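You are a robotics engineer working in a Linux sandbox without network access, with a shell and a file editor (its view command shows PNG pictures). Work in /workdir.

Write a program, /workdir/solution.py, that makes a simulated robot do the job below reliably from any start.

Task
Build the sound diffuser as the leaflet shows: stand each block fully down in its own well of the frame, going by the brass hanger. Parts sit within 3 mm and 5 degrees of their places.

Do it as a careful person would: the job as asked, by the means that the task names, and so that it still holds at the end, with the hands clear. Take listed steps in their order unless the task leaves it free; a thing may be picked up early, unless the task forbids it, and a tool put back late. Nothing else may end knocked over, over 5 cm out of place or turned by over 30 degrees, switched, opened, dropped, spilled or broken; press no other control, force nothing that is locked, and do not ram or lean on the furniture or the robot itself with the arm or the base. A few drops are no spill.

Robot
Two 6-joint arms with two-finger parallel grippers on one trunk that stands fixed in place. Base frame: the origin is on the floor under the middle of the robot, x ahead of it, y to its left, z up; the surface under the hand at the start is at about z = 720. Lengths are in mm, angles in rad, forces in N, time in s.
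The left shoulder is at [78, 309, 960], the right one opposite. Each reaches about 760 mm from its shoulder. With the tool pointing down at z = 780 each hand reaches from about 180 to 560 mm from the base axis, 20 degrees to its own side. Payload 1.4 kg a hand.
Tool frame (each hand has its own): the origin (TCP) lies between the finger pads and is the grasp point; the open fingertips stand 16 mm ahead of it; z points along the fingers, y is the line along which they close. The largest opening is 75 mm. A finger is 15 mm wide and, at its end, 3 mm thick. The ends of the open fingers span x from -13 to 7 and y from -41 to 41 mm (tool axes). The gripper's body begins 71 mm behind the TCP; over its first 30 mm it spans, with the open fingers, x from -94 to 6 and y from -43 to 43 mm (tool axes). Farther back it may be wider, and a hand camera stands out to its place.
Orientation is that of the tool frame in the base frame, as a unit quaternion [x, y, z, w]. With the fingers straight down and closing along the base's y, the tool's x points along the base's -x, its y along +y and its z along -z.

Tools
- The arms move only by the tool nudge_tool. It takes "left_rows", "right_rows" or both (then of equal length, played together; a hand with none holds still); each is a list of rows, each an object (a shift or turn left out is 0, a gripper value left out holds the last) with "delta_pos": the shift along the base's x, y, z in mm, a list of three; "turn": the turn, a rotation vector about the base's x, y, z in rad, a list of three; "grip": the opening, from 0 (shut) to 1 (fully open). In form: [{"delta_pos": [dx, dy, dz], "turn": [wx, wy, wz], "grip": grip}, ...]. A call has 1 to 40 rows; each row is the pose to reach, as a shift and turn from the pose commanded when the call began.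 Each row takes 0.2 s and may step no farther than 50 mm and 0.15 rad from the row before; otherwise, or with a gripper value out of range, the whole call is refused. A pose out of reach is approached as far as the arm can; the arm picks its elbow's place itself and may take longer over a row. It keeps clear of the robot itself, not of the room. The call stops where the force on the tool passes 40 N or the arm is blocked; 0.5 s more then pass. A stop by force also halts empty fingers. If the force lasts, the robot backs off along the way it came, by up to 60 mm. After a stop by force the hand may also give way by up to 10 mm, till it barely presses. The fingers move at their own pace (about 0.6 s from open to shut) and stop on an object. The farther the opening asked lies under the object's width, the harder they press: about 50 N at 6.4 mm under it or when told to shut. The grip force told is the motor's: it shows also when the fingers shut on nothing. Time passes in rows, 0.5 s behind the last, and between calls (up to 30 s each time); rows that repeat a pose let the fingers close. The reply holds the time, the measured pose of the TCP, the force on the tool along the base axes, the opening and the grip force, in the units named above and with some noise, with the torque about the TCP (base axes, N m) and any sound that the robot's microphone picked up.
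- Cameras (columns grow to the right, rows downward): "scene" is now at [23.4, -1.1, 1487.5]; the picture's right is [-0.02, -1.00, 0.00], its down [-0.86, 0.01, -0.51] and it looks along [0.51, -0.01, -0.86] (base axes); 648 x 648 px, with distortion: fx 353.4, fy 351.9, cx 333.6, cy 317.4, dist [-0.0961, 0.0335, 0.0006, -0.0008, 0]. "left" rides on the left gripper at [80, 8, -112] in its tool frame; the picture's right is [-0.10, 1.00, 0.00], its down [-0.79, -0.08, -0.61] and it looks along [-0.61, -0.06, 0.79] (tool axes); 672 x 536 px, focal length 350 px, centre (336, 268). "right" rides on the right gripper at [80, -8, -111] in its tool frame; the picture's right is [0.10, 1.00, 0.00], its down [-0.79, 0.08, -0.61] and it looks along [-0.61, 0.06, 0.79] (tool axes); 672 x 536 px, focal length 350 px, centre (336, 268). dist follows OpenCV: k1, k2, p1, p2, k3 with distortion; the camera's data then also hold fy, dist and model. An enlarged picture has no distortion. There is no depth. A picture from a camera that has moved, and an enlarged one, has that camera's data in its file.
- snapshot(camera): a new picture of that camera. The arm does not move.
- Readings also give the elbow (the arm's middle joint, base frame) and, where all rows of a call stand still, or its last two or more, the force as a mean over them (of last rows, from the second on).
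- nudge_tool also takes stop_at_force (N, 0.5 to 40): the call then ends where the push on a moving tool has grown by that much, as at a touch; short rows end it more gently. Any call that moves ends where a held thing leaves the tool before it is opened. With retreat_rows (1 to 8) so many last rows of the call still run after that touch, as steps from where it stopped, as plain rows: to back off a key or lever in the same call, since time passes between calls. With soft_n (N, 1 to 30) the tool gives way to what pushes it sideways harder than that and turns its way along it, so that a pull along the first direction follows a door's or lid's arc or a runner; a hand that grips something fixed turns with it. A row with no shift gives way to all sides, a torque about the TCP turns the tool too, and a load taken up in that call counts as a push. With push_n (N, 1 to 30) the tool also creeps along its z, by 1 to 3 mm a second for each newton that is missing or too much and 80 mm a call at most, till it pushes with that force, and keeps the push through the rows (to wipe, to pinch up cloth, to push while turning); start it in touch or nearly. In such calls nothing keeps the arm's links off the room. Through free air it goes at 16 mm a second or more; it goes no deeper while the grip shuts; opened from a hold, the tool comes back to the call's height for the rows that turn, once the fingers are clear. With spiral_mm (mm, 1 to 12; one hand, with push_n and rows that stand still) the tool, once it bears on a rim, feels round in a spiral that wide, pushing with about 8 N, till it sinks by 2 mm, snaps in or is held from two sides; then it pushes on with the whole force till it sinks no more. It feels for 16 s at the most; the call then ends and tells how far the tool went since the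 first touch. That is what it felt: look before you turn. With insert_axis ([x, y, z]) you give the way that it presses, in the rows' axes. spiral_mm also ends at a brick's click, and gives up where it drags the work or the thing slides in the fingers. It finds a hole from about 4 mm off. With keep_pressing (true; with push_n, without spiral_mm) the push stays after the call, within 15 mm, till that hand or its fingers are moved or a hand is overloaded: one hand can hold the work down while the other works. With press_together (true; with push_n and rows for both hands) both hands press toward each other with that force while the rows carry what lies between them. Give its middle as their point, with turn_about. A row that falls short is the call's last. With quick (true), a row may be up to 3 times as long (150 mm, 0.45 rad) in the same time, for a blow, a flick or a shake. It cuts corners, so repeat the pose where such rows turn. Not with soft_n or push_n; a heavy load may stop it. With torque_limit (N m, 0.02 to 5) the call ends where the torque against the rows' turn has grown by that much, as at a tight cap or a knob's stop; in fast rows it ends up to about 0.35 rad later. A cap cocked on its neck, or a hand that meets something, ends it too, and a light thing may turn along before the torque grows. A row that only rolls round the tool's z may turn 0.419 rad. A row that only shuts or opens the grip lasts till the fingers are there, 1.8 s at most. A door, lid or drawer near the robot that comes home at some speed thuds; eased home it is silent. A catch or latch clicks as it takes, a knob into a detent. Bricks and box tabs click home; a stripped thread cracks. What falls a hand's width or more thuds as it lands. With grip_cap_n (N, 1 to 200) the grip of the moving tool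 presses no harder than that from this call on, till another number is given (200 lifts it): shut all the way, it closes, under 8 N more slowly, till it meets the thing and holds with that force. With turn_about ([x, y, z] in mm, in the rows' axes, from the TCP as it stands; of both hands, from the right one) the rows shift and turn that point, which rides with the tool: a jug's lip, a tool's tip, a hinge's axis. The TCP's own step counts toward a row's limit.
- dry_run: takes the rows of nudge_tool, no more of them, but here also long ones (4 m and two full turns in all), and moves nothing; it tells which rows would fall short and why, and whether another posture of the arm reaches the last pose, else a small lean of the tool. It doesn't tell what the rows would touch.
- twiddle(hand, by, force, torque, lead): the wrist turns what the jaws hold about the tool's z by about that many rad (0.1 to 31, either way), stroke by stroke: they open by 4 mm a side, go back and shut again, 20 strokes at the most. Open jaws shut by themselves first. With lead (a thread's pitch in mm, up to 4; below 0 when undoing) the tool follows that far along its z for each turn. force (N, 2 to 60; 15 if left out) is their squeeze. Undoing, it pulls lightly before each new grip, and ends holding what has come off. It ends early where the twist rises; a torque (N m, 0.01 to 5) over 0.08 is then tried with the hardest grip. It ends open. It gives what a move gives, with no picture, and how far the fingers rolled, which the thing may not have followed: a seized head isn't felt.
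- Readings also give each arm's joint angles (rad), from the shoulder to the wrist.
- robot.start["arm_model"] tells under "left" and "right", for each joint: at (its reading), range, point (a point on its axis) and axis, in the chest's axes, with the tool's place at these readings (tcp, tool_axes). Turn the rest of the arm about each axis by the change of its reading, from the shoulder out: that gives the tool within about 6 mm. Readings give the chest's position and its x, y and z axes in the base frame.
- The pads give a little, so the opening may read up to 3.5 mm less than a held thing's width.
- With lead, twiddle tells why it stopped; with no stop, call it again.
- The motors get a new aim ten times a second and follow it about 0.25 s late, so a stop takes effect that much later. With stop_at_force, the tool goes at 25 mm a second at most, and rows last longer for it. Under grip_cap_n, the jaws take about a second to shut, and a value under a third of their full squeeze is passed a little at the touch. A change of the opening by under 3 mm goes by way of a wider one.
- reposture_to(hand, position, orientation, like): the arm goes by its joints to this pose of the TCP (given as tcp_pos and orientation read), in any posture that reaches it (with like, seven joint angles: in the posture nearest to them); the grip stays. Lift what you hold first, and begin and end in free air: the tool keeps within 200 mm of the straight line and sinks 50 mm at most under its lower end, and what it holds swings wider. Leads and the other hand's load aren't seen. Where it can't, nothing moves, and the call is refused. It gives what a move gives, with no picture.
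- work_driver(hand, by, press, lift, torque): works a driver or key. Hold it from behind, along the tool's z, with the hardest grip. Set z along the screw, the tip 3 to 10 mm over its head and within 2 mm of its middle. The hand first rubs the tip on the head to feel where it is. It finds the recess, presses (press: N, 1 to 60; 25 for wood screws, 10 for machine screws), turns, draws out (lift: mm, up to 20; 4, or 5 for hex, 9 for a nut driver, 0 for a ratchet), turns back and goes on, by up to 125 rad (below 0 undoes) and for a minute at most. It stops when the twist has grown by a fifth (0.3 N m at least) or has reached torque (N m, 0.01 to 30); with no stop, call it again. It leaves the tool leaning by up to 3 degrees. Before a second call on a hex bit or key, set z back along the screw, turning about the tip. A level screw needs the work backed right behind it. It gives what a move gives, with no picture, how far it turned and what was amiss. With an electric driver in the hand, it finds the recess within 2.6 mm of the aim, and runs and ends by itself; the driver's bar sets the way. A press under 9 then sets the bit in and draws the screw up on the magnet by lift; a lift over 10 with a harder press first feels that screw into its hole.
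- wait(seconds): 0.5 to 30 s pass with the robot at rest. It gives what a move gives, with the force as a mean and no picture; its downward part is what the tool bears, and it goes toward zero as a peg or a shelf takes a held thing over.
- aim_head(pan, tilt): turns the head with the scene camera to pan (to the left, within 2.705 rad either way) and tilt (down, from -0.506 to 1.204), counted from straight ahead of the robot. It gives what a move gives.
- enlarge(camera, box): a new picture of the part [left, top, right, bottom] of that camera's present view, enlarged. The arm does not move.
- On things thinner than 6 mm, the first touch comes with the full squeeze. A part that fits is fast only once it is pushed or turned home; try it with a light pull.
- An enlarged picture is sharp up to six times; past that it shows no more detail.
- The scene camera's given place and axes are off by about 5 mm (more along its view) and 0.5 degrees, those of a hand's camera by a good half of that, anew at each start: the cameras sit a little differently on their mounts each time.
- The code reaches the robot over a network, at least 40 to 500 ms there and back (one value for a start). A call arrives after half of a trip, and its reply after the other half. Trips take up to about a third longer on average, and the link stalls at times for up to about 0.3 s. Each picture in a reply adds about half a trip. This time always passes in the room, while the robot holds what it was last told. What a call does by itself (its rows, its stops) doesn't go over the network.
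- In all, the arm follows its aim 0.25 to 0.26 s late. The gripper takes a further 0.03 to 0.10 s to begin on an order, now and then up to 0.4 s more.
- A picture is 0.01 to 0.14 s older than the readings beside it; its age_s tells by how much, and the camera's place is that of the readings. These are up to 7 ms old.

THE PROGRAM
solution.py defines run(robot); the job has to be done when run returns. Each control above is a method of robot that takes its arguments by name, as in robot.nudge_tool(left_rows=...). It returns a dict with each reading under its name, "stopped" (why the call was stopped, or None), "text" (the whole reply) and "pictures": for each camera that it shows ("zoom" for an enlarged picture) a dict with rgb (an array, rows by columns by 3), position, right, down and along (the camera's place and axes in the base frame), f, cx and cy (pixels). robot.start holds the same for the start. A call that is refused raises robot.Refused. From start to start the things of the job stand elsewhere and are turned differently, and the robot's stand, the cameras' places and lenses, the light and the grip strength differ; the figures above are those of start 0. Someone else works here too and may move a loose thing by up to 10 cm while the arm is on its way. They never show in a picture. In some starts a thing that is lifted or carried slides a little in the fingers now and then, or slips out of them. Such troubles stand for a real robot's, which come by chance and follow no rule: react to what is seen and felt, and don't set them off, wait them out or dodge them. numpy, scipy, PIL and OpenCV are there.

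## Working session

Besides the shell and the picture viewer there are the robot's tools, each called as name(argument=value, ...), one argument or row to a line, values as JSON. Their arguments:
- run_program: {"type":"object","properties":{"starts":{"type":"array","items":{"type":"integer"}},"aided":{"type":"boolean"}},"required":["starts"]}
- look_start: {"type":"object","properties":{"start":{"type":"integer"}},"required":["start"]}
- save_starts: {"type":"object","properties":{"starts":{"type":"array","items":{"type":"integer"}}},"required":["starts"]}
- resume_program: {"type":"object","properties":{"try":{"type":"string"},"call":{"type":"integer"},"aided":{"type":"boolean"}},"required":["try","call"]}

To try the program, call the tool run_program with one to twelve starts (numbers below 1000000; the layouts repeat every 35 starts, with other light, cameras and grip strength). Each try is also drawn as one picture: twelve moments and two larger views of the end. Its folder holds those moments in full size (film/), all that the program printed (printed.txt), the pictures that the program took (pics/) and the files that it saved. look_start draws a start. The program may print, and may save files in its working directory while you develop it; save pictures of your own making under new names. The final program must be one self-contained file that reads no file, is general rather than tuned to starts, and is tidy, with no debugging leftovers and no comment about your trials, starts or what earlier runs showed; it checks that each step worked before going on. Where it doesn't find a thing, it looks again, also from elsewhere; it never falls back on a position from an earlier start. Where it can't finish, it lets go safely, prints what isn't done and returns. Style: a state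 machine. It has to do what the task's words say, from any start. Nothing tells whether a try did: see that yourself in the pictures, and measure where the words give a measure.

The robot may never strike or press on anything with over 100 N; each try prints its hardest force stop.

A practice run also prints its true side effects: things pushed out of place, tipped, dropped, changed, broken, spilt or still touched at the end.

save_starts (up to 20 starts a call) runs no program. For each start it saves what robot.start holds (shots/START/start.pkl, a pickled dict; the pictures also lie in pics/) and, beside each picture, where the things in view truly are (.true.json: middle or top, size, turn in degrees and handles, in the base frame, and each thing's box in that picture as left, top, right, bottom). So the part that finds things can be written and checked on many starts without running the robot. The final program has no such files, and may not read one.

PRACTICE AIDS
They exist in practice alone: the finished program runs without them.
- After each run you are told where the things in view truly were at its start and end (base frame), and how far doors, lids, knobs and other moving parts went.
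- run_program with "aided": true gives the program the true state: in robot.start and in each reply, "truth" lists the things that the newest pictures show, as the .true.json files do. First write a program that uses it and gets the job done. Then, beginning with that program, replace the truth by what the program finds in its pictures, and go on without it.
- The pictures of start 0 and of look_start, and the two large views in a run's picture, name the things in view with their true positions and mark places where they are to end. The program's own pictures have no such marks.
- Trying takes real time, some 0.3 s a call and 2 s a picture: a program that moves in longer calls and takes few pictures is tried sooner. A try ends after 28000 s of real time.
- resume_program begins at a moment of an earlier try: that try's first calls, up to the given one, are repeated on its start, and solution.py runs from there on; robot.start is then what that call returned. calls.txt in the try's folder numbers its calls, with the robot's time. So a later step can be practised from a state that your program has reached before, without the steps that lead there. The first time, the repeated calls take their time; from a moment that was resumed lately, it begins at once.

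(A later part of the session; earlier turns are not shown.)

View /tmp/g.png

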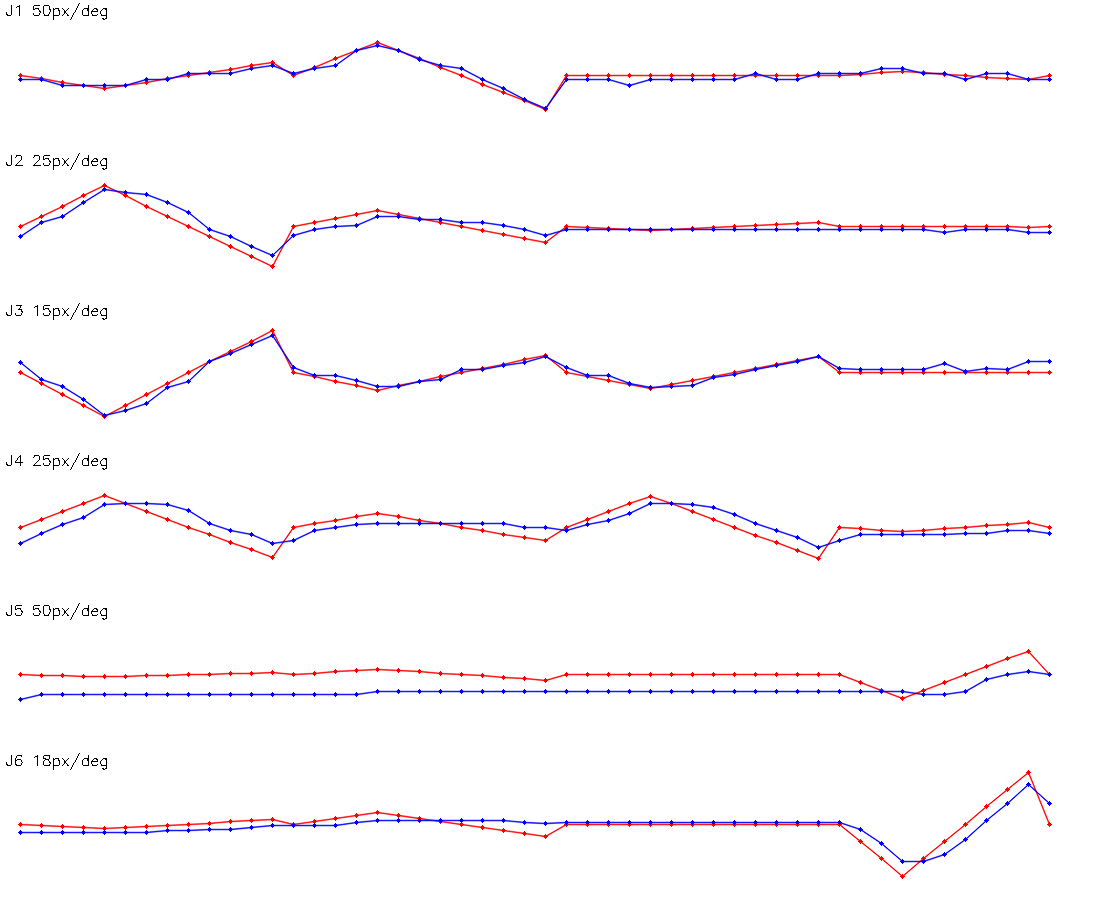

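```bash
cd /workdir && ls -la . src dev runs && cat src/a_base.py src/b_things.py
```

```text
.:
total 40
drwxr-xr-x  8 agent agent 4096 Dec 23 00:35 .
drwxr-xr-x 22 root  root  4096 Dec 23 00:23 ..
drwxr-xr-x  2 agent agent 4096 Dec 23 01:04 dev
drwxr-xr-x  2 agent agent 4096 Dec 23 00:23 pics
drwxr-xr-x 18 agent agent 4096 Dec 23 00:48 runs
drwxr-xr-x 22 agent agent 4096 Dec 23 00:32 shots
-rw-r--r--  1 agent agent 4349 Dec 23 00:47 solution.py
drwxr-xr-x  2 agent agent 4096 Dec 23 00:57 src
drwxr-xr-x  3 agent agent 4096 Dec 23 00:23 start0

dev:
total 224
drwxr-xr-x 2 agent agent   4096 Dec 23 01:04 .
drwxr-xr-x 8 agent agent   4096 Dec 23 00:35 ..
-rw-r--r-- 1 agent agent 122761 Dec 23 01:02 armfit.pkl
-rw-r--r-- 1 agent agent   1368 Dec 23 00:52 col0.py
-rw-r--r-- 1 agent agent   1429 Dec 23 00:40 grip.py
-rw-r--r-- 1 agent agent    672 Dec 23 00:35 kin0.py
-rw-r--r-- 1 agent agent   2354 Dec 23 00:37 lib0.py
-rw-r--r-- 1 agent agent   4117 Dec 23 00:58 mounts.pkl
-rw-r--r-- 1 agent agent   1159 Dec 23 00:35 reach.py
-rw-r--r-- 1 agent agent  36187 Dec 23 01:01 steps.pkl
-rw-r--r-- 1 agent agent   2420 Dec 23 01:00 t1.py
-rw-r--r-- 1 agent agent    571 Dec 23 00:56 t2.py
-rw-r--r-- 1 agent agent    827 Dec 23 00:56 t3.py
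-rw-r--r-- 1 agent agent    615 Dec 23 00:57 t4.py
-rw-r--r-- 1 agent agent    595 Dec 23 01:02 t5.py
-rw-r--r-- 1 agent agent   2248 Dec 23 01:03 t6.py
-rw-r--r-- 1 agent agent   1048 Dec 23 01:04 t7.py
-rw-r--r-- 1 agent agent   1457 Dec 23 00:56 util.py

runs:
total 72
drwxr-xr-x 18 agent agent 4096 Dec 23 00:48 .
drwxr-xr-x  8 agent agent 4096 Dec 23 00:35 ..
drwxr-xr-x  4 agent agent 4096 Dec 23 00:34 002_start0
drwxr-xr-x  4 agent agent 4096 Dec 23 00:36 003_start0
drwxr-xr-x  4 agent agent 4096 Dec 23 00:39 004_start0
drwxr-xr-x  4 agent agent 4096 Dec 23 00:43 005_start0
drwxr-xr-x  4 agent agent 4096 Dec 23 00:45 005_start1
drwxr-xr-x  4 agent agent 4096 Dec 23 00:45 005_start10
drwxr-xr-x  4 agent agent 4096 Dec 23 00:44 005_start13
drwxr-xr-x  4 agent agent 4096 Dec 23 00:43 005_start14
drwxr-xr-x  4 agent agent 4096 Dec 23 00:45 005_start17
drwxr-xr-x  4 agent agent 4096 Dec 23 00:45 005_start19
drwxr-xr-x  4 agent agent 4096 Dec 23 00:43 005_start2
drwxr-xr-x  4 agent agent 4096 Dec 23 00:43 005_start3
drwxr-xr-x  4 agent agent 4096 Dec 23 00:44 005_start4
drwxr-xr-x  4 agent agent 4096 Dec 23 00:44 005_start7
drwxr-xr-x  4 agent agent 4096 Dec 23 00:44 005_start9
drwxr-xr-x  4 agent agent 4096 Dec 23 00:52 006_start0

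src:
total 44
drwxr-xr-x 2 agent agent  4096 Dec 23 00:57 .
drwxr-xr-x 8 agent agent  4096 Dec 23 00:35 ..
-rw-r--r-- 1 agent agent  3079 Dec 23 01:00 a_base.py
-rw-r--r-- 1 agent agent  5901 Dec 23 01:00 b_things.py
-rw-r--r-- 1 agent agent 14540 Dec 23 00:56 c_vision.py
-rw-r--r-- 1 agent agent  7205 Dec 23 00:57 d_robot.py
"""Builds the sound diffuser: stands nine blocks in the wells of the frame as the leaflet shows.

The head camera finds the frame, its hanger, the blocks and the leaflet's plan. The arms' readings are too
rough for the wells, so every grasp and every insertion is steered by fitting box models of the things to
the hand camera's pictures. A state machine (Job, at the end) runs the steps and checks each of them.

Lengths are in mm and angles in rad. A pose is a 4 x 4 matrix; a twist is (shift, turn) about the origin.
"""
import itertools

import cv2
import numpy as np
from scipy.optimize import linear_sum_assignment
from scipy.spatial.transform import Rotation

DEG = np.pi / 180
X, Y, Z = np.eye(3)

TABLE_Z = 720.0
TRAY_FLOOR = 5.0
TRAY_RIM = 12.0
BLOCK_WIDTH = 45.0
BLOCK_CHAMFER = 1.5
BLOCK_HEIGHT = {"brown": 40.0, "yellow": 60.0, "blue": 80.0, "red": 100.0}  # in the order of the leaflet's steps
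FRAME_WIDTH = 165.0
FRAME_HEIGHT = 36.0
WELL_PITCH = 50.4
WELL_WIDTH = 46.4
WELL_DEPTH = 24.0
WELLS = list(itertools.product((-1, 0, 1), repeat=2))


# ---------------------------------------------------------------- geometry

def pose(rotation=np.eye(3), position=(0, 0, 0)):
    matrix = np.eye(4)
    matrix[:3, :3] = rotation
    matrix[:3, 3] = position
    return matrix


def turned(vector):
    return Rotation.from_rotvec(vector).as_matrix()


def turn_of(rotation):
    return Rotation.from_matrix(rotation).as_rotvec()


def inverse(matrix):
    return pose(matrix[:3, :3].T, -matrix[:3, :3].T @ matrix[:3, 3])


def shifted(matrix, shift):
    return pose(matrix[:3, :3], matrix[:3, 3] + shift)


def to_world(matrix, points):
    return points @ matrix[:3, :3].T + matrix[:3, 3]


def to_local(matrix, points):
    return (points - matrix[:3, 3]) @ matrix[:3, :3]


def length(vectors):
    return np.linalg.norm(vectors, axis=-1)


def unit(vectors):
    return vectors / (length(vectors)[..., None] + 1e-12)


def difference(start, end):
    """The shift and the turn that lead from one pose to another."""
    return end[:3, 3] - start[:3, 3], turn_of(end[:3, :3] @ start[:3, :3].T)


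def between(start, end, share):
    shift, turn = difference(start, end)
    return pose(turned(turn * share) @ start[:3, :3], start[:3, 3] + shift * share)


def twists(centre, shifts=(), turns=()):
    """Twists, as columns, for the given shifts and for the given turns about centre."""
    columns = [np.r_[shift, 0, 0, 0] for shift in shifts] + [np.r_[np.cross(centre, turn), turn] for turn in turns]
    return np.array(columns, float).T


def motions(rows, centre):
    """The rigid motions for small twists (one a row), exact in their turn about centre."""
    result = np.tile(np.eye(4), (len(rows), 1, 1))
    result[:, :3, :3] = turned(rows[:, 3:])
    result[:, :3, 3] = rows[:, :3] + np.cross(rows[:, 3:], centre) + centre - result[:, :3, :3] @ centre
    return result


def grid(*axes):
    return np.array(list(itertools.product(*axes)), float)


def spaced(low, high, step):
    return np.linspace(low, high, max(2, int(round((high - low) / step)) + 1))


# ---------------------------------------------------------------- models of the things

CONTOUR, CREASE, RIM, FACE = range(4)


class Outline:
    """Sample points of a thing as one camera sees it, each with its kind and its outward direction."""

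    def __init__(self, points, outward, kinds):
        self.points, self.outward, self.kinds = points, outward, kinds

    def __len__(self):
        return len(self.kinds)

    def __getitem__(self, which):
        return Outline(self.points[which], self.outward[which], self.kinds[which])

    def __add__(self, other):
        return Outline(np.r_[self.points, other.points], np.r_[self.outward, other.outward],
                       np.r_[self.kinds, other.kinds])


class Box:
    """A solid box, as an obstacle and as something that hides other things."""

    def __init__(self, place, size):
        self.pose = place
        self.half = np.array(size, float) / 2

    @property
    def centre(self):
        return self.pose[:3, 3]

    def corners(self):
        return to_world(self.pose, grid((-1, 1), (-1, 1), (-1, 1)) * self.half)

    def top(self):
        return self.centre[2] + np.abs(self.pose[2, :3]) @ self.half

    def distance(self, points):
        """Signed distance of the points from the box."""
        beyond = np.abs(to_local(self.pose, points)) - self.half
        return length(np.maximum(beyond, 0)) + np.minimum(beyond.max(axis=-1), 0)

    def hides(self, eye, points, margin=0.0):
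        origin = to_local(self.pose, eye)
        rays = to_local(self.pose, points) - origin + 1e-9
        first, second = (-self.half - margin - origin) / rays, (self.half + margin - origin) / rays
        entry, leave = np.minimum(first, second).max(axis=1), np.maximum(first, second).min(axis=1)
        return (entry < leave) & (entry < 1) & (leave > 0)


class Thing(Box):
    """A box of one colour whose edges can be matched to pictures."""

    def __init__(self, colour, place, size, chamfer, step):
        super().__init__(place, size)
        self.colour, self.chamfer = colour, chamfer
        axes, edges, faces = np.eye(3), [], []
        for along, a, b in ((0, 1, 2), (1, 2, 0), (2, 0, 1)):
            for sign_a, sign_b, at in grid((-1, 1), (-1, 1), spaced(4 - self.half[along], self.half[along] - 4, step)):
                first, second = sign_a * axes[a], sign_b * axes[b]
                edges.append(((first + second) * (self.half - chamfer) + at * axes[along], first, second))
            inner = [spaced(7 - self.half[k], self.half[k] - 7, 3.5 * step) for k in (a, b)]
            for sign, u, v in grid((-1, 1), *inner):
                faces.append((sign * axes[along] * self.half + u * axes[a] + v * axes[b], sign * axes[along]))
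        self.edges, self.faces = np.swapaxes(edges, 0, 1), np.swapaxes(faces, 0, 1)

    def local_outline(self, eye):
        core, first, second = self.edges
        view = unit(eye - core - self.chamfer * (first + second))
        facing = np.array([(view * first).sum(axis=1), (view * second).sum(axis=1)])
        outward = unit(np.cross(np.cross(first, second), view))
        outward *= np.where((outward * (first + second)).sum(axis=1) < 0, -1, 1)[:, None]
        contour = (facing[0] > 0) != (facing[1] > 0)
        outer = np.where(((outward * (first - second)).sum(axis=1) > 0)[:, None], first, second)
        points = core + self.chamfer * np.where(contour[:, None], outer, (first + second) / 2)
        edges = Outline(points, outward, np.where(contour, CONTOUR, CREASE))[contour | (facing.min(axis=0) > 0.12)]
        points, normals = self.faces
        faces = Outline(points, normals, np.full(len(points), FACE))
        return edges + faces[(unit(eye - points) * normals).sum(axis=1) > 0.25]

    def outline(self, eye):
        local = self.local_outline(to_local(self.pose, eye))
        return Outline(to_world(self.pose, local.points), local.outward @ self.pose[:3, :3].T, local.kinds)

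    def freedom(self, shift, turn, lift=0.0, tilt=0.0):
        """How far the thing may be off its pose: along the table, about the vertical, in height, in tilt."""
        return twists(self.centre, (shift * X, shift * Y, lift * Z), (tilt * X, tilt * Y, turn * Z))


class Block(Thing):
    """A block; its z runs along its height. well is the well that it stands in, if any."""

    def __init__(self, colour, place):
        super().__init__(colour, place, (BLOCK_WIDTH, BLOCK_WIDTH, BLOCK_HEIGHT[colour]), BLOCK_CHAMFER, 4.0)
        self.well = None

    def tilt(self):
        return np.arccos(min(1.0, abs(self.pose[2, 2])))


class Frame(Thing):
    """The frame; once the hanger is known, its x points away from the hanger."""

    def __init__(self, place):
        super().__init__("wood", place, (FRAME_WIDTH, FRAME_WIDTH, FRAME_HEIGHT), 0.0, 6.0)
        rims = []
        for well, inward, at in itertools.product(WELLS, (X, Y, -X, -Y), spaced(-18, 18, 6)):
            middle = np.array([*well, 0]) * WELL_PITCH + self.half[2] * Z
            rims.append((middle - inward * WELL_WIDTH / 2 + at * np.cross(Z, inward), inward))
        self.rims = np.swapaxes(rims, 0, 1)

    def local_outline(self, eye):
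        points, inward = self.rims
        outward = unit(np.cross(np.cross(Z, inward), eye - points))
        outward *= np.sign((outward * inward).sum(axis=1))[:, None]
        box = super().local_outline(eye)
        above_shadow = box.points[:, 2] > 8 - self.half[2]
        return box[above_shadow] + Outline(points, outward, np.full(len(points), RIM))

    def mouth(self, well):
        """The pose of the middle of a well's opening."""
        return self.pose @ pose(position=np.array([*well, 0]) * WELL_PITCH + self.half[2] * Z)

    def seat(self, well, colour):
        """The pose of a block that stands fully down in a well."""
        return self.mouth(well) @ pose(position=(BLOCK_HEIGHT[colour] / 2 - WELL_DEPTH) * Z)
```

```bash
cd /workdir && cat src/c_vision.py
```

```text
# ---------------------------------------------------------------- pictures

# Each material's colours from lit to shaded, as (log red/green, log blue/green) against the grey table.
HUES = {
    "brown": ((0.21, -0.09), (0.44, -0.38)),
    "yellow": ((0.21, -0.64), (0.36, -1.80)),
    "blue": ((-0.20, 0.27), (-0.55, 0.46)),
    "red": ((0.55, -0.04), (1.05, -0.38)),
    "wood": ((0.08, -0.14), (0.26, -0.46)),
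    "cloth": ((0.51, -0.58), (0.75, -1.05)),
    "grey": ((0.00, 0.00), (0.02, 0.11)),
}


def blurred(image, sigma):
    return cv2.GaussianBlur(image, (0, 0), sigma)


def sample(image, pixels):
    """Interpolated values of an image at an array of (column, row)."""
    if not pixels.size:
        return np.zeros(pixels.shape[:-1] + image.shape[2:], np.float32)
    flat = pixels.reshape(len(pixels), -1, 2).astype(np.float32)
    values = cv2.remap(image, flat, None, cv2.INTER_LINEAR, borderMode=cv2.BORDER_CONSTANT)
    return values.reshape(pixels.shape[:-1] + image.shape[2:])


class Picture:
    """An undistorted picture with its camera's pose and each pixel's share in every material."""

    def __init__(self, data, cast=None):
        self.rgb = blurred(np.asarray(data["rgb"], np.float32), 0.6)
        self.pose = camera_pose(data)
        self.focal = float(data["f"])
        self.middle = np.array([data["cx"], data["cy"]]) - 0.5
        self.size = np.array(self.rgb.shape[1::-1])
        self.clear = np.ones(self.rgb.shape[:2], np.float32)  # 0 where the robot is in the way
        logs = np.log(blurred(self.rgb, 0.7) + 3)
        self.chroma = logs[..., ::2] - logs[..., 1:2]
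        self.cast = self.find_cast() if cast is None else cast
        self.chroma -= self.cast
        self.shares = self.classify()
        self.smoothed = {}

    @property
    def centre(self):
        return self.pose[:3, 3]

    def find_cast(self):
        """The colour of the most common nearly grey surface, which is the table."""
        usable = self.chroma[(self.rgb[..., 1] > 55) & (self.rgb.max(axis=2) < 240)][::7]
        cast = np.array([0.05, -0.12], np.float32)
        for radius in (0.25, 0.15, 0.1, 0.07, 0.07):
            near = usable[length(usable - cast) < radius]
            if len(near):
                cast = np.median(near, axis=0)
        return cast

    def classify(self):
        misfit = np.array([hue_misfit(self.chroma, name) for name in HUES])
        weights = np.exp((misfit.min(axis=0) - misfit) / 0.025)
        return dict(zip(HUES, weights / weights.sum(axis=0)))

    def project(self, points):
        local = to_local(self.pose, points)
        return local[..., :2] / np.maximum(local[..., 2:], 1.0) * self.focal + self.middle

    def on_plane(self, pixels, height):
        """The points at a height that the pixels show."""
        flat = (np.asarray(pixels, float) - self.middle) / self.focal
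        rays = np.concatenate([flat, np.ones_like(flat[..., :1])], axis=-1) @ self.pose[:3, :3].T
        return self.centre + rays * (height - self.centre[2]) / rays[..., 2:]

    def scale(self, points):
        """Pixels to the millimetre at the points."""
        return self.focal / np.maximum(to_local(self.pose, points)[..., 2], 30.0)

    def margin(self, points):
        """How many pixels inside the picture's border the points lie."""
        pixels = self.project(points)
        inside = np.minimum(pixels, self.size - 1 - pixels).min(axis=-1)
        return np.where(to_local(self.pose, points)[..., 2] > 30, inside, -np.inf)

    def normals(self, outline):
        along = np.cross(outline.outward, unit(outline.points - self.centre))
        pixels = self.project(outline.points)
        normals = unit(self.project(outline.points + along) - pixels)[:, ::-1] * (1, -1)
        return normals * np.sign(((self.project(outline.points + outline.outward) - pixels) * normals).sum(1))[:, None]

    def cover(self, hulls, grow=0):
        """The mask of the pixels that some convex shapes cover, each given by its corners."""
        mask = np.zeros(self.clear.shape, np.uint8)
        for corners in hulls:
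            corners = corners[to_local(self.pose, corners)[:, 2] > 10]
            if len(corners) > 2:
                cv2.fillConvexPoly(mask, cv2.convexHull(self.project(corners).round().astype(np.int32)), 1)
        return cv2.dilate(mask, disc(grow)) > 0

    def block_out(self, hulls, grow):
        self.clear[self.cover(hulls, grow)] = 0
        self.smoothed = {}

    def inside_outside(self, colour, sigma):
        """Blurred maps of where a colour is seen, and of where something else is seen."""
        if (colour, sigma) not in self.smoothed:
            share = self.shares[colour]
            self.smoothed[colour, sigma] = blurred(share * self.clear, sigma), blurred((1 - share) * self.clear, sigma)
        return self.smoothed[colour, sigma]


def camera_pose(data):
    axes = Rotation.from_matrix(np.array([data["right"], data["down"], data["along"]]).T)
    return pose(axes.as_matrix(), data["position"])


def hue_misfit(chroma, name):
    start, end = np.array(HUES[name], np.float32)
    offset, span = chroma - start, end - start
    offset = offset - np.clip(offset @ span / (span @ span), 0, 1)[..., None] * span
    return np.hypot(offset[..., 0], offset[..., 1])


def disc(radius):
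    return cv2.getStructuringElement(cv2.MORPH_ELLIPSE, (2 * int(radius) + 1,) * 2)


# ---------------------------------------------------------------- matching models to pictures

def unhidden(picture, thing, things):
    """The part of a thing's outline that none of the other things hides."""
    outline = thing.outline(picture.centre)
    for other in things:
        if other is not thing:
            outline = outline[~other.hides(picture.centre, outline.points, 0.6)]
    return outline


def in_view(picture, thing, things):
    """The part of a thing's outline that the picture can show."""
    outline = unhidden(picture, thing, things)
    outline = outline[picture.margin(outline.points) > 5]
    if len(outline):
        outline = outline[sample(picture.clear, picture.project(outline.points)) > 0.99]
    return outline


def match(picture, colour, outline, moves, sigma):
    """For each rigid move of an outline, how many of its points agree with the picture's colours."""
    inside, outside = picture.inside_outside(colour, sigma)
    pixels = picture.project(outline.points @ np.swapaxes(moves[:, :3, :3], 1, 2) + moves[:, None, :3, 3])
    normals = picture.normals(outline)
    total = np.zeros(len(moves))
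    for kind in np.unique(outline.kinds):
        at, step = pixels[:, outline.kinds == kind], normals[outline.kinds == kind]
        if kind == CONTOUR:
            step = step * (1.0 + 1.2 * sigma)
            total += (sample(inside, at - step) * sample(outside, at + step)).sum(axis=1)
        elif kind == FACE:
            total += 0.6 * (sample(inside, at) - 0.5 * sample(outside, at)).sum(axis=1)
        elif sigma <= 2:
            drop = (sample(picture.rgb, at - 1.5 * step) - sample(picture.rgb, at + 1.5 * step)).sum(axis=2)
            strength = np.clip((drop if kind == RIM else np.abs(drop)) / 50, -0.5, 1)
            total += 0.6 * (strength * sample(inside, at)).sum(axis=1)
    return total


def find_edges(picture, colour, outline, reach):
    """Looks across each point of an outline for its edge: gives the offsets in pixels and the strengths."""
    step = 0.5
    pixels, normals = picture.project(outline.points), picture.normals(outline)
    offsets = np.arange(-reach - 3, reach + 3 + step, step)
    line = pixels[:, None] + offsets[:, None] * normals[:, None]
    side = (normals[:, ::-1] * (1.2, -1.2))[:, None]
    rgb = (sample(picture.rgb, line - side) + sample(picture.rgb, line) + sample(picture.rgb, line + side)) / 3
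    share, clear = sample(picture.shares[colour], line), sample(picture.clear, line)
    drop = np.roll(rgb, 2, axis=1) - np.roll(rgb, -2, axis=1)
    kinds = outline.kinds[:, None]
    slope = np.where(kinds == RIM, np.maximum(drop.sum(axis=2), 0) / 3 ** 0.5, length(drop))
    before, after = np.roll(share, 5, axis=1), np.roll(share, -5, axis=1)
    fitting = np.select([kinds == CONTOUR, kinds == CREASE],
                        [before * (1 - 0.7 * after), before * after], np.maximum(np.roll(share, 3, axis=1), after))
    peak = (slope >= np.roll(slope, 1, axis=1)) & (slope > np.roll(slope, -1, axis=1)) & (np.abs(offsets) <= reach)
    strength = peak * fitting * (clear > 0.99) * slope ** 2 / (slope ** 2 + np.where(kinds == RIM, 20, 10) ** 2)
    best = (strength * slope ** 0.25 * np.exp(-0.5 * (offsets / reach) ** 2)).argmax(axis=1)
    rows = np.arange(len(best))
    low, top, high = (slope[rows, best + k] for k in (-1, 0, 1))
    fine = np.clip(0.5 * (high - low) / np.maximum(2 * top - low - high, 1e-6), -1, 1)
    return offsets[best] + step * fine, strength[rows, best]


def agreement(pictures, thing, things):
    """The share of a thing's visible points that the pictures bear out, and the number of those points."""
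    edges, faces = [], []
    for picture in pictures:
        outline = in_view(picture, thing, things)
        edge, face = outline[outline.kinds != FACE], outline[outline.kinds == FACE]
        if len(edge):
            offsets, strength = find_edges(picture, thing.colour, edge, 3)
            edges.extend((strength > 0.12) & (np.abs(offsets) < 1.0 + 0.5 * picture.scale(edge.points)))
        if len(face):
            faces.extend(sample(picture.shares[thing.colour], picture.project(face.points)) > 0.3)
    if not edges:
        return 0.0, 0
    return np.mean(edges) * (np.sum(faces) + 2) / (len(faces) + 2), len(edges)


class Fit:
    """Adjusts the poses of things and cameras until the things' edges lie on those in the pictures.

    freedoms lists pairs of bodies (things or pictures) and twists: each twist moves those bodies together
    and is one standard deviation of what is believed beforehand.
    """

    def __init__(self, pictures, things, freedoms):
        self.pictures, self.things = pictures, things
        count = sum(columns.shape[1] for _, columns in freedoms)
        self.basis = {body: np.zeros((6, count)) for body in (*pictures, *things)}
        first = 0
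        for bodies, columns in freedoms:
            for body in bodies:
                self.basis[body][:, first:first + columns.shape[1]] = columns
            first += columns.shape[1]
        self.start = {body: body.pose for body in self.basis}
        self.state = np.zeros(count)
        self.covariance = np.eye(count)

    def set(self, state):
        self.state = state
        for body, start in self.start.items():
            body.pose = motions((self.basis[body] @ state)[None], start[:3, 3])[0] @ start

    def search(self, picture, things, widen=1.0):
        """Finds the rough alignment of some things with one picture, by a shrinking random search."""
        random = np.random.default_rng(0)
        parts, spread = [], []
        for thing in things:
            outline = unhidden(picture, thing, self.things)
            outline = outline[picture.margin(outline.points) > -40][::2]
            if len(outline) > 3:
                basis = self.basis[thing] - self.basis[picture]
                parts.append((thing, outline, basis))
                spread.extend(length(self.jacobian(picture, outline) @ basis))
        if not parts:
            return
        reach = widen * np.median(spread)
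        steps = widen * random.normal(size=(1500, len(self.state)))
        steps[0] = 0
        for share in (0.4, 0.3, 0.2, 0.14, 0.1, 0.07, 0.04, 0.02):
            sigma = int(np.clip(round(share * reach), 2, 12))
            scores = -0.25 * (((self.state + steps) / widen) ** 2).sum(axis=1)
            for thing, outline, basis in parts:
                scores += match(picture, thing.colour, outline, motions(steps @ basis.T, picture.centre), sigma)
            best = steps[np.argsort(-scores)[:25]]
            first, second = best[random.integers(len(best), size=(2, 400))]
            noise = 0.7 * share * widen * random.normal(size=first.shape)
            steps = np.r_[best, first + random.uniform(-0.3, 0.7, (400, 1)) * (second - first) + noise]
        self.set(self.state + best[0])

    @staticmethod
    def jacobian(picture, outline):
        """Pixels across the edge for each part of a twist."""
        local, normals = to_local(picture.pose, outline.points), picture.normals(outline)
        rows = np.c_[normals, -(normals * local[:, :2]).sum(axis=1) / local[:, 2]] * picture.focal / local[:, 2:]
        rows = rows @ picture.pose[:3, :3].T
        return np.c_[rows, np.cross(outline.points, rows)]

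    def refine(self, reaches=(6, 4, 3, 2), things=None):
        """Least squares on the edges found within a shrinking reach, in pixels."""
        for reach in reaches:
            found = []
            for picture, thing in itertools.product(self.pictures, things or self.things):
                outline = in_view(picture, thing, self.things)
                outline = outline[outline.kinds != FACE]
                if len(outline):
                    offsets, strength = find_edges(picture, thing.colour, outline, reach)
                    noise = 0.5 + np.where(outline.kinds == CREASE, 0.5, 0.12) * picture.scale(outline.points)
                    rows = self.jacobian(picture, outline) @ (self.basis[thing] - self.basis[picture])
                    found.append((rows, offsets, noise, strength * (strength > 0.1)))
            if not found:
                return
            rows, offsets, noise, strength = (np.concatenate(part) for part in zip(*found))
            step = np.zeros(len(self.state))
            for slack in (0.6, 0.4, 0.25, 0.15, 0.15):
                outlying = (offsets - rows @ step) / (noise + slack * reach)
                weights = strength / (2 * noise) ** 2 / (1 + outlying ** 2) ** 2
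                information = rows.T @ (rows * weights[:, None]) + np.eye(len(step))
                step = np.linalg.solve(information, rows.T @ (weights * offsets) - self.state)
            self.covariance = np.linalg.inv(information)
            self.set(self.state + step)

    def doubt(self, body, reference, point):
        """Standard deviations of a point of one body, and of its turn, as against another body."""
        basis = self.basis[body] - self.basis[reference]
        basis = np.r_[basis[:3] + np.cross(basis[3:].T, point).T, basis[3:]]
        return np.sqrt(np.diag(basis @ self.covariance @ basis.T))
```

```bash
cd /workdir && cat src/d_robot.py dev/util.py dev/lib0.py
```

```text
# ---------------------------------------------------------------- model of the robot

SIDE = {"left": 1, "right": -1}
FULL_OPENING = 75.0
UPPER_ARM, FOREARM, FOREARM_BEND, WRIST_LINK = 264.0, 252.2, 0.2402, 74.0
SHOULDER_OFFSET = 20.0
WRIST_IN_TOOL = np.array([-44.0, 0.0, -166.3])
# A finger from its tip to its root, in tool axes: z, x of its back edge, thickness.
FINGER = np.array([(16, -4, 2.4), (12, -9, 3.0), (2, -16.8, 4.9), (-12, -28.3, 7.4), (-17, -33, 8.9),
                   (-37, -56, 17.4), (-45, -76, 21), (-50, -96, 23), (-64, -96, 24)])
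FINGER_FRONT = 6.4


def finger_section(z):
    """The x of a finger's back edge and its thickness at z."""
    return (np.interp(-z, -FINGER[:, 0], FINGER[:, k]) for k in (1, 2))


def tool_axes(heading, lean):
    """The tool pointing down, leant forward about its closing line, with forward at the heading."""
    return turned(heading * Z) @ turned(-lean * Y) @ np.diag([-1.0, 1.0, -1.0])


class Gripper:
    """The shape of a hand, in its tool frame."""

    def __init__(self, side):
        self.parts = [Box(pose(position=centre), size) for centre, size in (
            ((-45, 0, -75), (102, 92, 26)), ((-54, 0, -140), (80, 60, 110)),
            ((30, 5 * side, -122), (100, 16, 10)), ((87, 8 * side, -122), (30, 24, 30)))]
        finger = []
        for z in np.r_[16:-20:-4, -20:-65:-7]:
            back, thickness = finger_section(z)
            finger += [(x, y, z) for x in spaced(back, FINGER_FRONT, 6 if z > -20 else 12) for y in (0, thickness)]
        self.finger = np.array(finger)
        body = []
        for part in self.parts:
            points = grid(*(spaced(-half, half, 15) for half in part.half))
            body.append(part.centre + points[np.isclose(np.abs(points), part.half).any(axis=1)])
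        self.body = np.concatenate(body)

    def fingers(self, opening):
        finger = self.finger + opening / 2 * Y
        return np.r_[finger, finger * (1, -1, 1)]

    def points(self, opening):
        return np.r_[self.fingers(opening), self.body]

    def hulls(self, opening):
        hulls = [part.corners() for part in self.parts]
        for sign, rows in itertools.product((-1, 1), (FINGER[:5], FINGER[4:6], FINGER[5:])):
            hulls.append(np.array([(x, sign * (opening / 2 + y), z) for z, back, thickness in rows
                                   for x in (back, FINGER_FRONT) for y in (0, thickness)]))
        return hulls


class Fingertips:
    """The open fingers' silhouette in their own camera."""

    colour = "dark"

    def __init__(self, opening):
        self.pose = np.eye(4)
        z = np.arange(13.0, -26.0, -1.0)
        back, thickness = finger_section(z)
        outer = np.c_[np.full_like(z, FINGER_FRONT), opening / 2 + thickness, z]
        inner = np.c_[back, np.full_like(z, opening / 2), z][z > -8]
        end = np.array([(FINGER_FRONT - 1, opening / 2 + y, FINGER[0, 0]) for y in (0.9, 1.2, 1.5)])
        points = np.r_[outer, inner, end]
        outward = np.repeat([Y, -Y, X], [len(outer), len(inner), len(end)], axis=0)
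        along = np.concatenate([np.gradient(part, axis=0) for part in (outer, inner, end)])
        self.points, self.outward, self.along = (np.r_[a, a * (1, -1, 1)] for a in (points, outward, along))

    def outline(self, eye):
        outward = unit(np.cross(self.along, eye - self.points))
        outward *= np.sign((outward * self.outward).sum(axis=1))[:, None]
        return Outline(self.points, outward, np.full(len(outward), CONTOUR))


class Linkage:
    """An arm's kinematics: a turret, three parallel joints, a swivel and a roll."""

    def __init__(self, hand, start):
        model = start["arm_model"][hand]
        self.side = SIDE[hand]
        self.base = np.array(start["chest position"]) + (*model["point"][0][:2], 0)
        self.limits = np.delete(model["range"], 2, axis=0)

    def solve(self, tool):
        """The joint angles for a tool pose, with a point and the axis of each joint."""
        wrist = to_world(tool, WRIST_IN_TOOL)
        azimuth = np.arctan2(wrist[1] - self.base[1], wrist[0] - self.base[0])
        out, across = np.array([np.cos(azimuth), np.sin(azimuth), 0]), np.array([-np.sin(azimuth), np.cos(azimuth), 0])
        local = np.array([out, across, Z]) @ tool[:3, :3]
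        pitch, swivel = np.arctan2(-local[2, 2], local[0, 2]), np.arcsin(np.clip(local[1, 2], -1, 1))
        shoulder = self.base + SHOULDER_OFFSET * out
        knuckle = wrist - WRIST_LINK * (np.cos(pitch) * out - np.sin(pitch) * Z)
        span = length(knuckle - shoulder)
        at_shoulder, at_elbow = np.arccos(np.clip([(UPPER_ARM ** 2 + span ** 2 - FOREARM ** 2) / (2 * UPPER_ARM * span),
                                                   (UPPER_ARM ** 2 + FOREARM ** 2 - span ** 2) / (2 * UPPER_ARM * FOREARM)],
                                                  -1, 1))
        lift = np.arctan2((knuckle - shoulder) @ out, knuckle[2] - shoulder[2]) - at_shoulder
        bend = np.pi - at_elbow + FOREARM_BEND
        elbow = shoulder + UPPER_ARM * (np.sin(lift) * out + np.cos(lift) * Z)
        angles = np.array([-self.side * azimuth, lift, bend, pitch - lift - bend + np.pi / 2,
                           np.pi / 2 + self.side * swivel, -self.side * np.arctan2(local[1, 0], local[1, 1])])
        axes = [-self.side * Z, across, across, across,
                self.side * (np.sin(pitch) * out + np.cos(pitch) * Z), -self.side * tool[:3, 2]]
        return angles, np.array([self.base, shoulder, elbow, knuckle, wrist, wrist]), np.array(axes)

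    def room(self, tool):
        """The least angle that a joint has left at a tool pose; a straight elbow counts as an end."""
        angles = self.solve(tool)[0]
        return min((angles - self.limits[:, 0]).min(), (self.limits[:, 1] - angles).min(),
                   0.35 * (angles[2] - FOREARM_BEND) - 0.03)

    def jacobian(self, tool):
        """The twist of the tool for each joint, as columns."""
        _, points, axes = self.solve(tool)
        return np.c_[np.cross(points, axes), axes].T

    def hulls(self, tool):
        _, points, axes = self.solve(tool)
        ends = [*points[1:5], points[4] + 85 * self.side * axes[4]]
        ball = 40 * unit(grid((-1, 0, 1), (-1, 0, 1), (-1, 0, 1)))
        return [np.r_[a + ball, b + ball] for a, b in zip(ends, ends[1:])]


def find_mount(picture, mount, opening):
    """Corrects a hand camera's pose in its tool frame by where it sees the fingers; None if it cannot tell."""
    tips = Fingertips(opening)
    picture.pose = mount
    light = picture.rgb.mean(axis=2)
    top = int(picture.project(tips.points)[:, 1].min())
    backdrop = np.median(light[max(top - 80, 0):max(top - 20, 10)])
    best = None, 0.75
    for level in (0.55, 0.7, 0.85):
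        picture.pose, picture.smoothed = mount, {}
        picture.shares["dark"] = np.clip(0.5 + 6 * (level - light / backdrop), 0, 1)
        fit = Fit([picture], [tips], [([picture], twists(picture.centre, (mount[:3, :3] * (4, 4, 6)).T))])
        fit.search(picture, [tips])
        fit.refine()
        share = agreement([picture], tips, [tips])[0]
        if share > best[1]:
            best = picture.pose, share
    return best[0]
import glob,pickle,time,sys
for f in sorted(glob.glob('/workdir/src/[a-y]_*.py')): exec(compile(open(f).read(),f,'exec'))
np.set_printoptions(precision=2,suppress=True,linewidth=170)
S=[0,1,2,3,4,7,9,10,13,14,17,19]
def from_truth(tr):
    out=[]
    for t in tr:
        if 'diffuser block' in t['name']: out.append(Block(t['name'].split()[0],pose(turned(Z*t['yaw']*DEG),t['centre'])))
        elif 'frame' in t['name']: out.append(Frame(pose(turned(Z*(t['yaw']+90)*DEG),t['centre'])@pose(position=14*X)))
    return out
def draw(pic,things,k=1):
    im=cv2.resize((pic.rgb*(0.6+0.4*pic.clear[...,None])).clip(0,255).astype('uint8'),None,fx=k,fy=k,interpolation=cv2.INTER_CUBIC)
    for t in things:
        o=in_view(pic,t,things);o=o[o.kinds!=FACE]
        if not len(o):continue
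        off,st=find_edges(pic,t.colour,o,3)
        for p,a,b in zip(pic.project(o.points),off,st):
            cv2.circle(im,tuple((((p+.5)*k-.5)*16).astype(int)),16,(0,255,0) if b>.12 and abs(a)<1.5 else (255,0,255),-1,cv2.LINE_AA,4)
    return im
def sheet(ims,n,w=None,path='/tmp/g.png'):
    if w: ims=[cv2.resize(i,(w,i.shape[0]*w//i.shape[1]),interpolation=cv2.INTER_AREA) for i in ims]
    H=max(i.shape[0] for i in ims);W=max(i.shape[1] for i in ims)
    ims=[np.pad(i,((0,H-i.shape[0]),(0,W-i.shape[1]),(0,0))) for i in ims]
    while len(ims)%n: ims.append(ims[0]*0)
    cv2.imwrite(path,np.vstack([np.hstack(ims[i:i+n]) for i in range(0,len(ims),n)])[...,::-1])
import numpy as np, pickle, cv2
from scipy.spatial.transform import Rotation as Rot
np.set_printoptions(precision=2,suppress=True,linewidth=170)
SIDE={'left':1,'right':-1}
def pose(R=None,p=(0,0,0)):
    T=np.eye(4)
    if R is not None:T[:3,:3]=R
    T[:3,3]=p;return T
def rot(v): return Rot.from_rotvec(v).as_matrix()
def rvec(R): return Rot.from_matrix(R).as_rotvec()
def tool(yaw,lean):
    return rot([0,0,np.radians(yaw)])@rot([0,-np.radians(lean),0])@np.diag([-1.,1,-1])
def ik(hand,T):
    s=SIDE[hand];R=T[:3,:3]
    W=T[:3,3]-166.3*R[:,2]-44*R[:,0]-np.array([60,300*s,960])
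    az=np.arctan2(W[1],W[0]);r=np.hypot(*W[:2])-20
    L=rot([0,0,-az])@R
    pitch=np.arctan2(-L[2,2],L[0,2]);sw=np.arcsin(L[1,2]);roll=np.arctan2(L[1,0],L[1,1])
    a=r-74*np.cos(pitch);b=W[2]+74*np.sin(pitch);d=np.hypot(a,b)
    if d>516: return None
    q1=np.arctan2(a,b)-np.arccos((264**2+d*d-252.24**2)/(2*264*d))
    q3=np.pi-np.arccos((264**2+252.24**2-d*d)/(2*264*252.24))+np.arctan2(60,245)
    return np.array([-s*az,q1,0,q3,pitch-q1-q3+np.pi/2,np.pi/2+s*sw,-s*roll])
class Arm:
    def __init__(s,robot,hand):
        s.robot=robot;s.hand=hand;s.read(robot.start);s.cmd=s.T.copy()
    def read(s,r):
        s.r=r;h=s.hand
        s.T=pose(Rot.from_quat(r[h+'_orientation']).as_matrix(),r[h+'_tcp_pos']);s.q=np.array(r[h+'_joint angles']);s.F=np.array(r[h+'_ft_force']);s.open=r[h+'_opening']
    def move(s,T,step=30,astep=0.1,hold=0,grip=None,**kw):
        d=T[:3,3]-s.cmd[:3,3];w=rvec(T[:3,:3]@s.cmd[:3,:3].T)
        n=max(1,int(np.ceil(max(np.linalg.norm(d)/step,np.linalg.norm(w)/astep))))
        rows=[{'delta_pos':(d*min(i,n)/n).tolist(),'turn':(w*min(i,n)/n).tolist()} for i in range(1,n+1+hold)]
        if grip is not None:
            for r in rows:r['grip']=grip
        r=s.robot.nudge_tool(**{s.hand+'_rows':rows},**kw)
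        s.read(r);s.cmd=T.copy()
        if r['stopped']: print('STOP',r['stopped'])
        return r
    def err(s):
        return np.r_[s.T[:3,3]-s.cmd[:3,3],np.degrees(rvec(s.T[:3,:3]@s.cmd[:3,:3].T))]
def zoom(robot,P,half,sc=None):
    sc=sc or robot.start['pictures']['scene']
    c=np.array([sc['right'],sc['down'],sc['along']])@(np.array(P)-sc['position']);u=c[0]/c[2]*sc['f']+sc['cx'];v=c[1]/c[2]*sc['f']+sc['cy']
    return robot.enlarge(camera='scene',box=[u-half,v-half,u+half,v+half])['pictures']['zoom']
```

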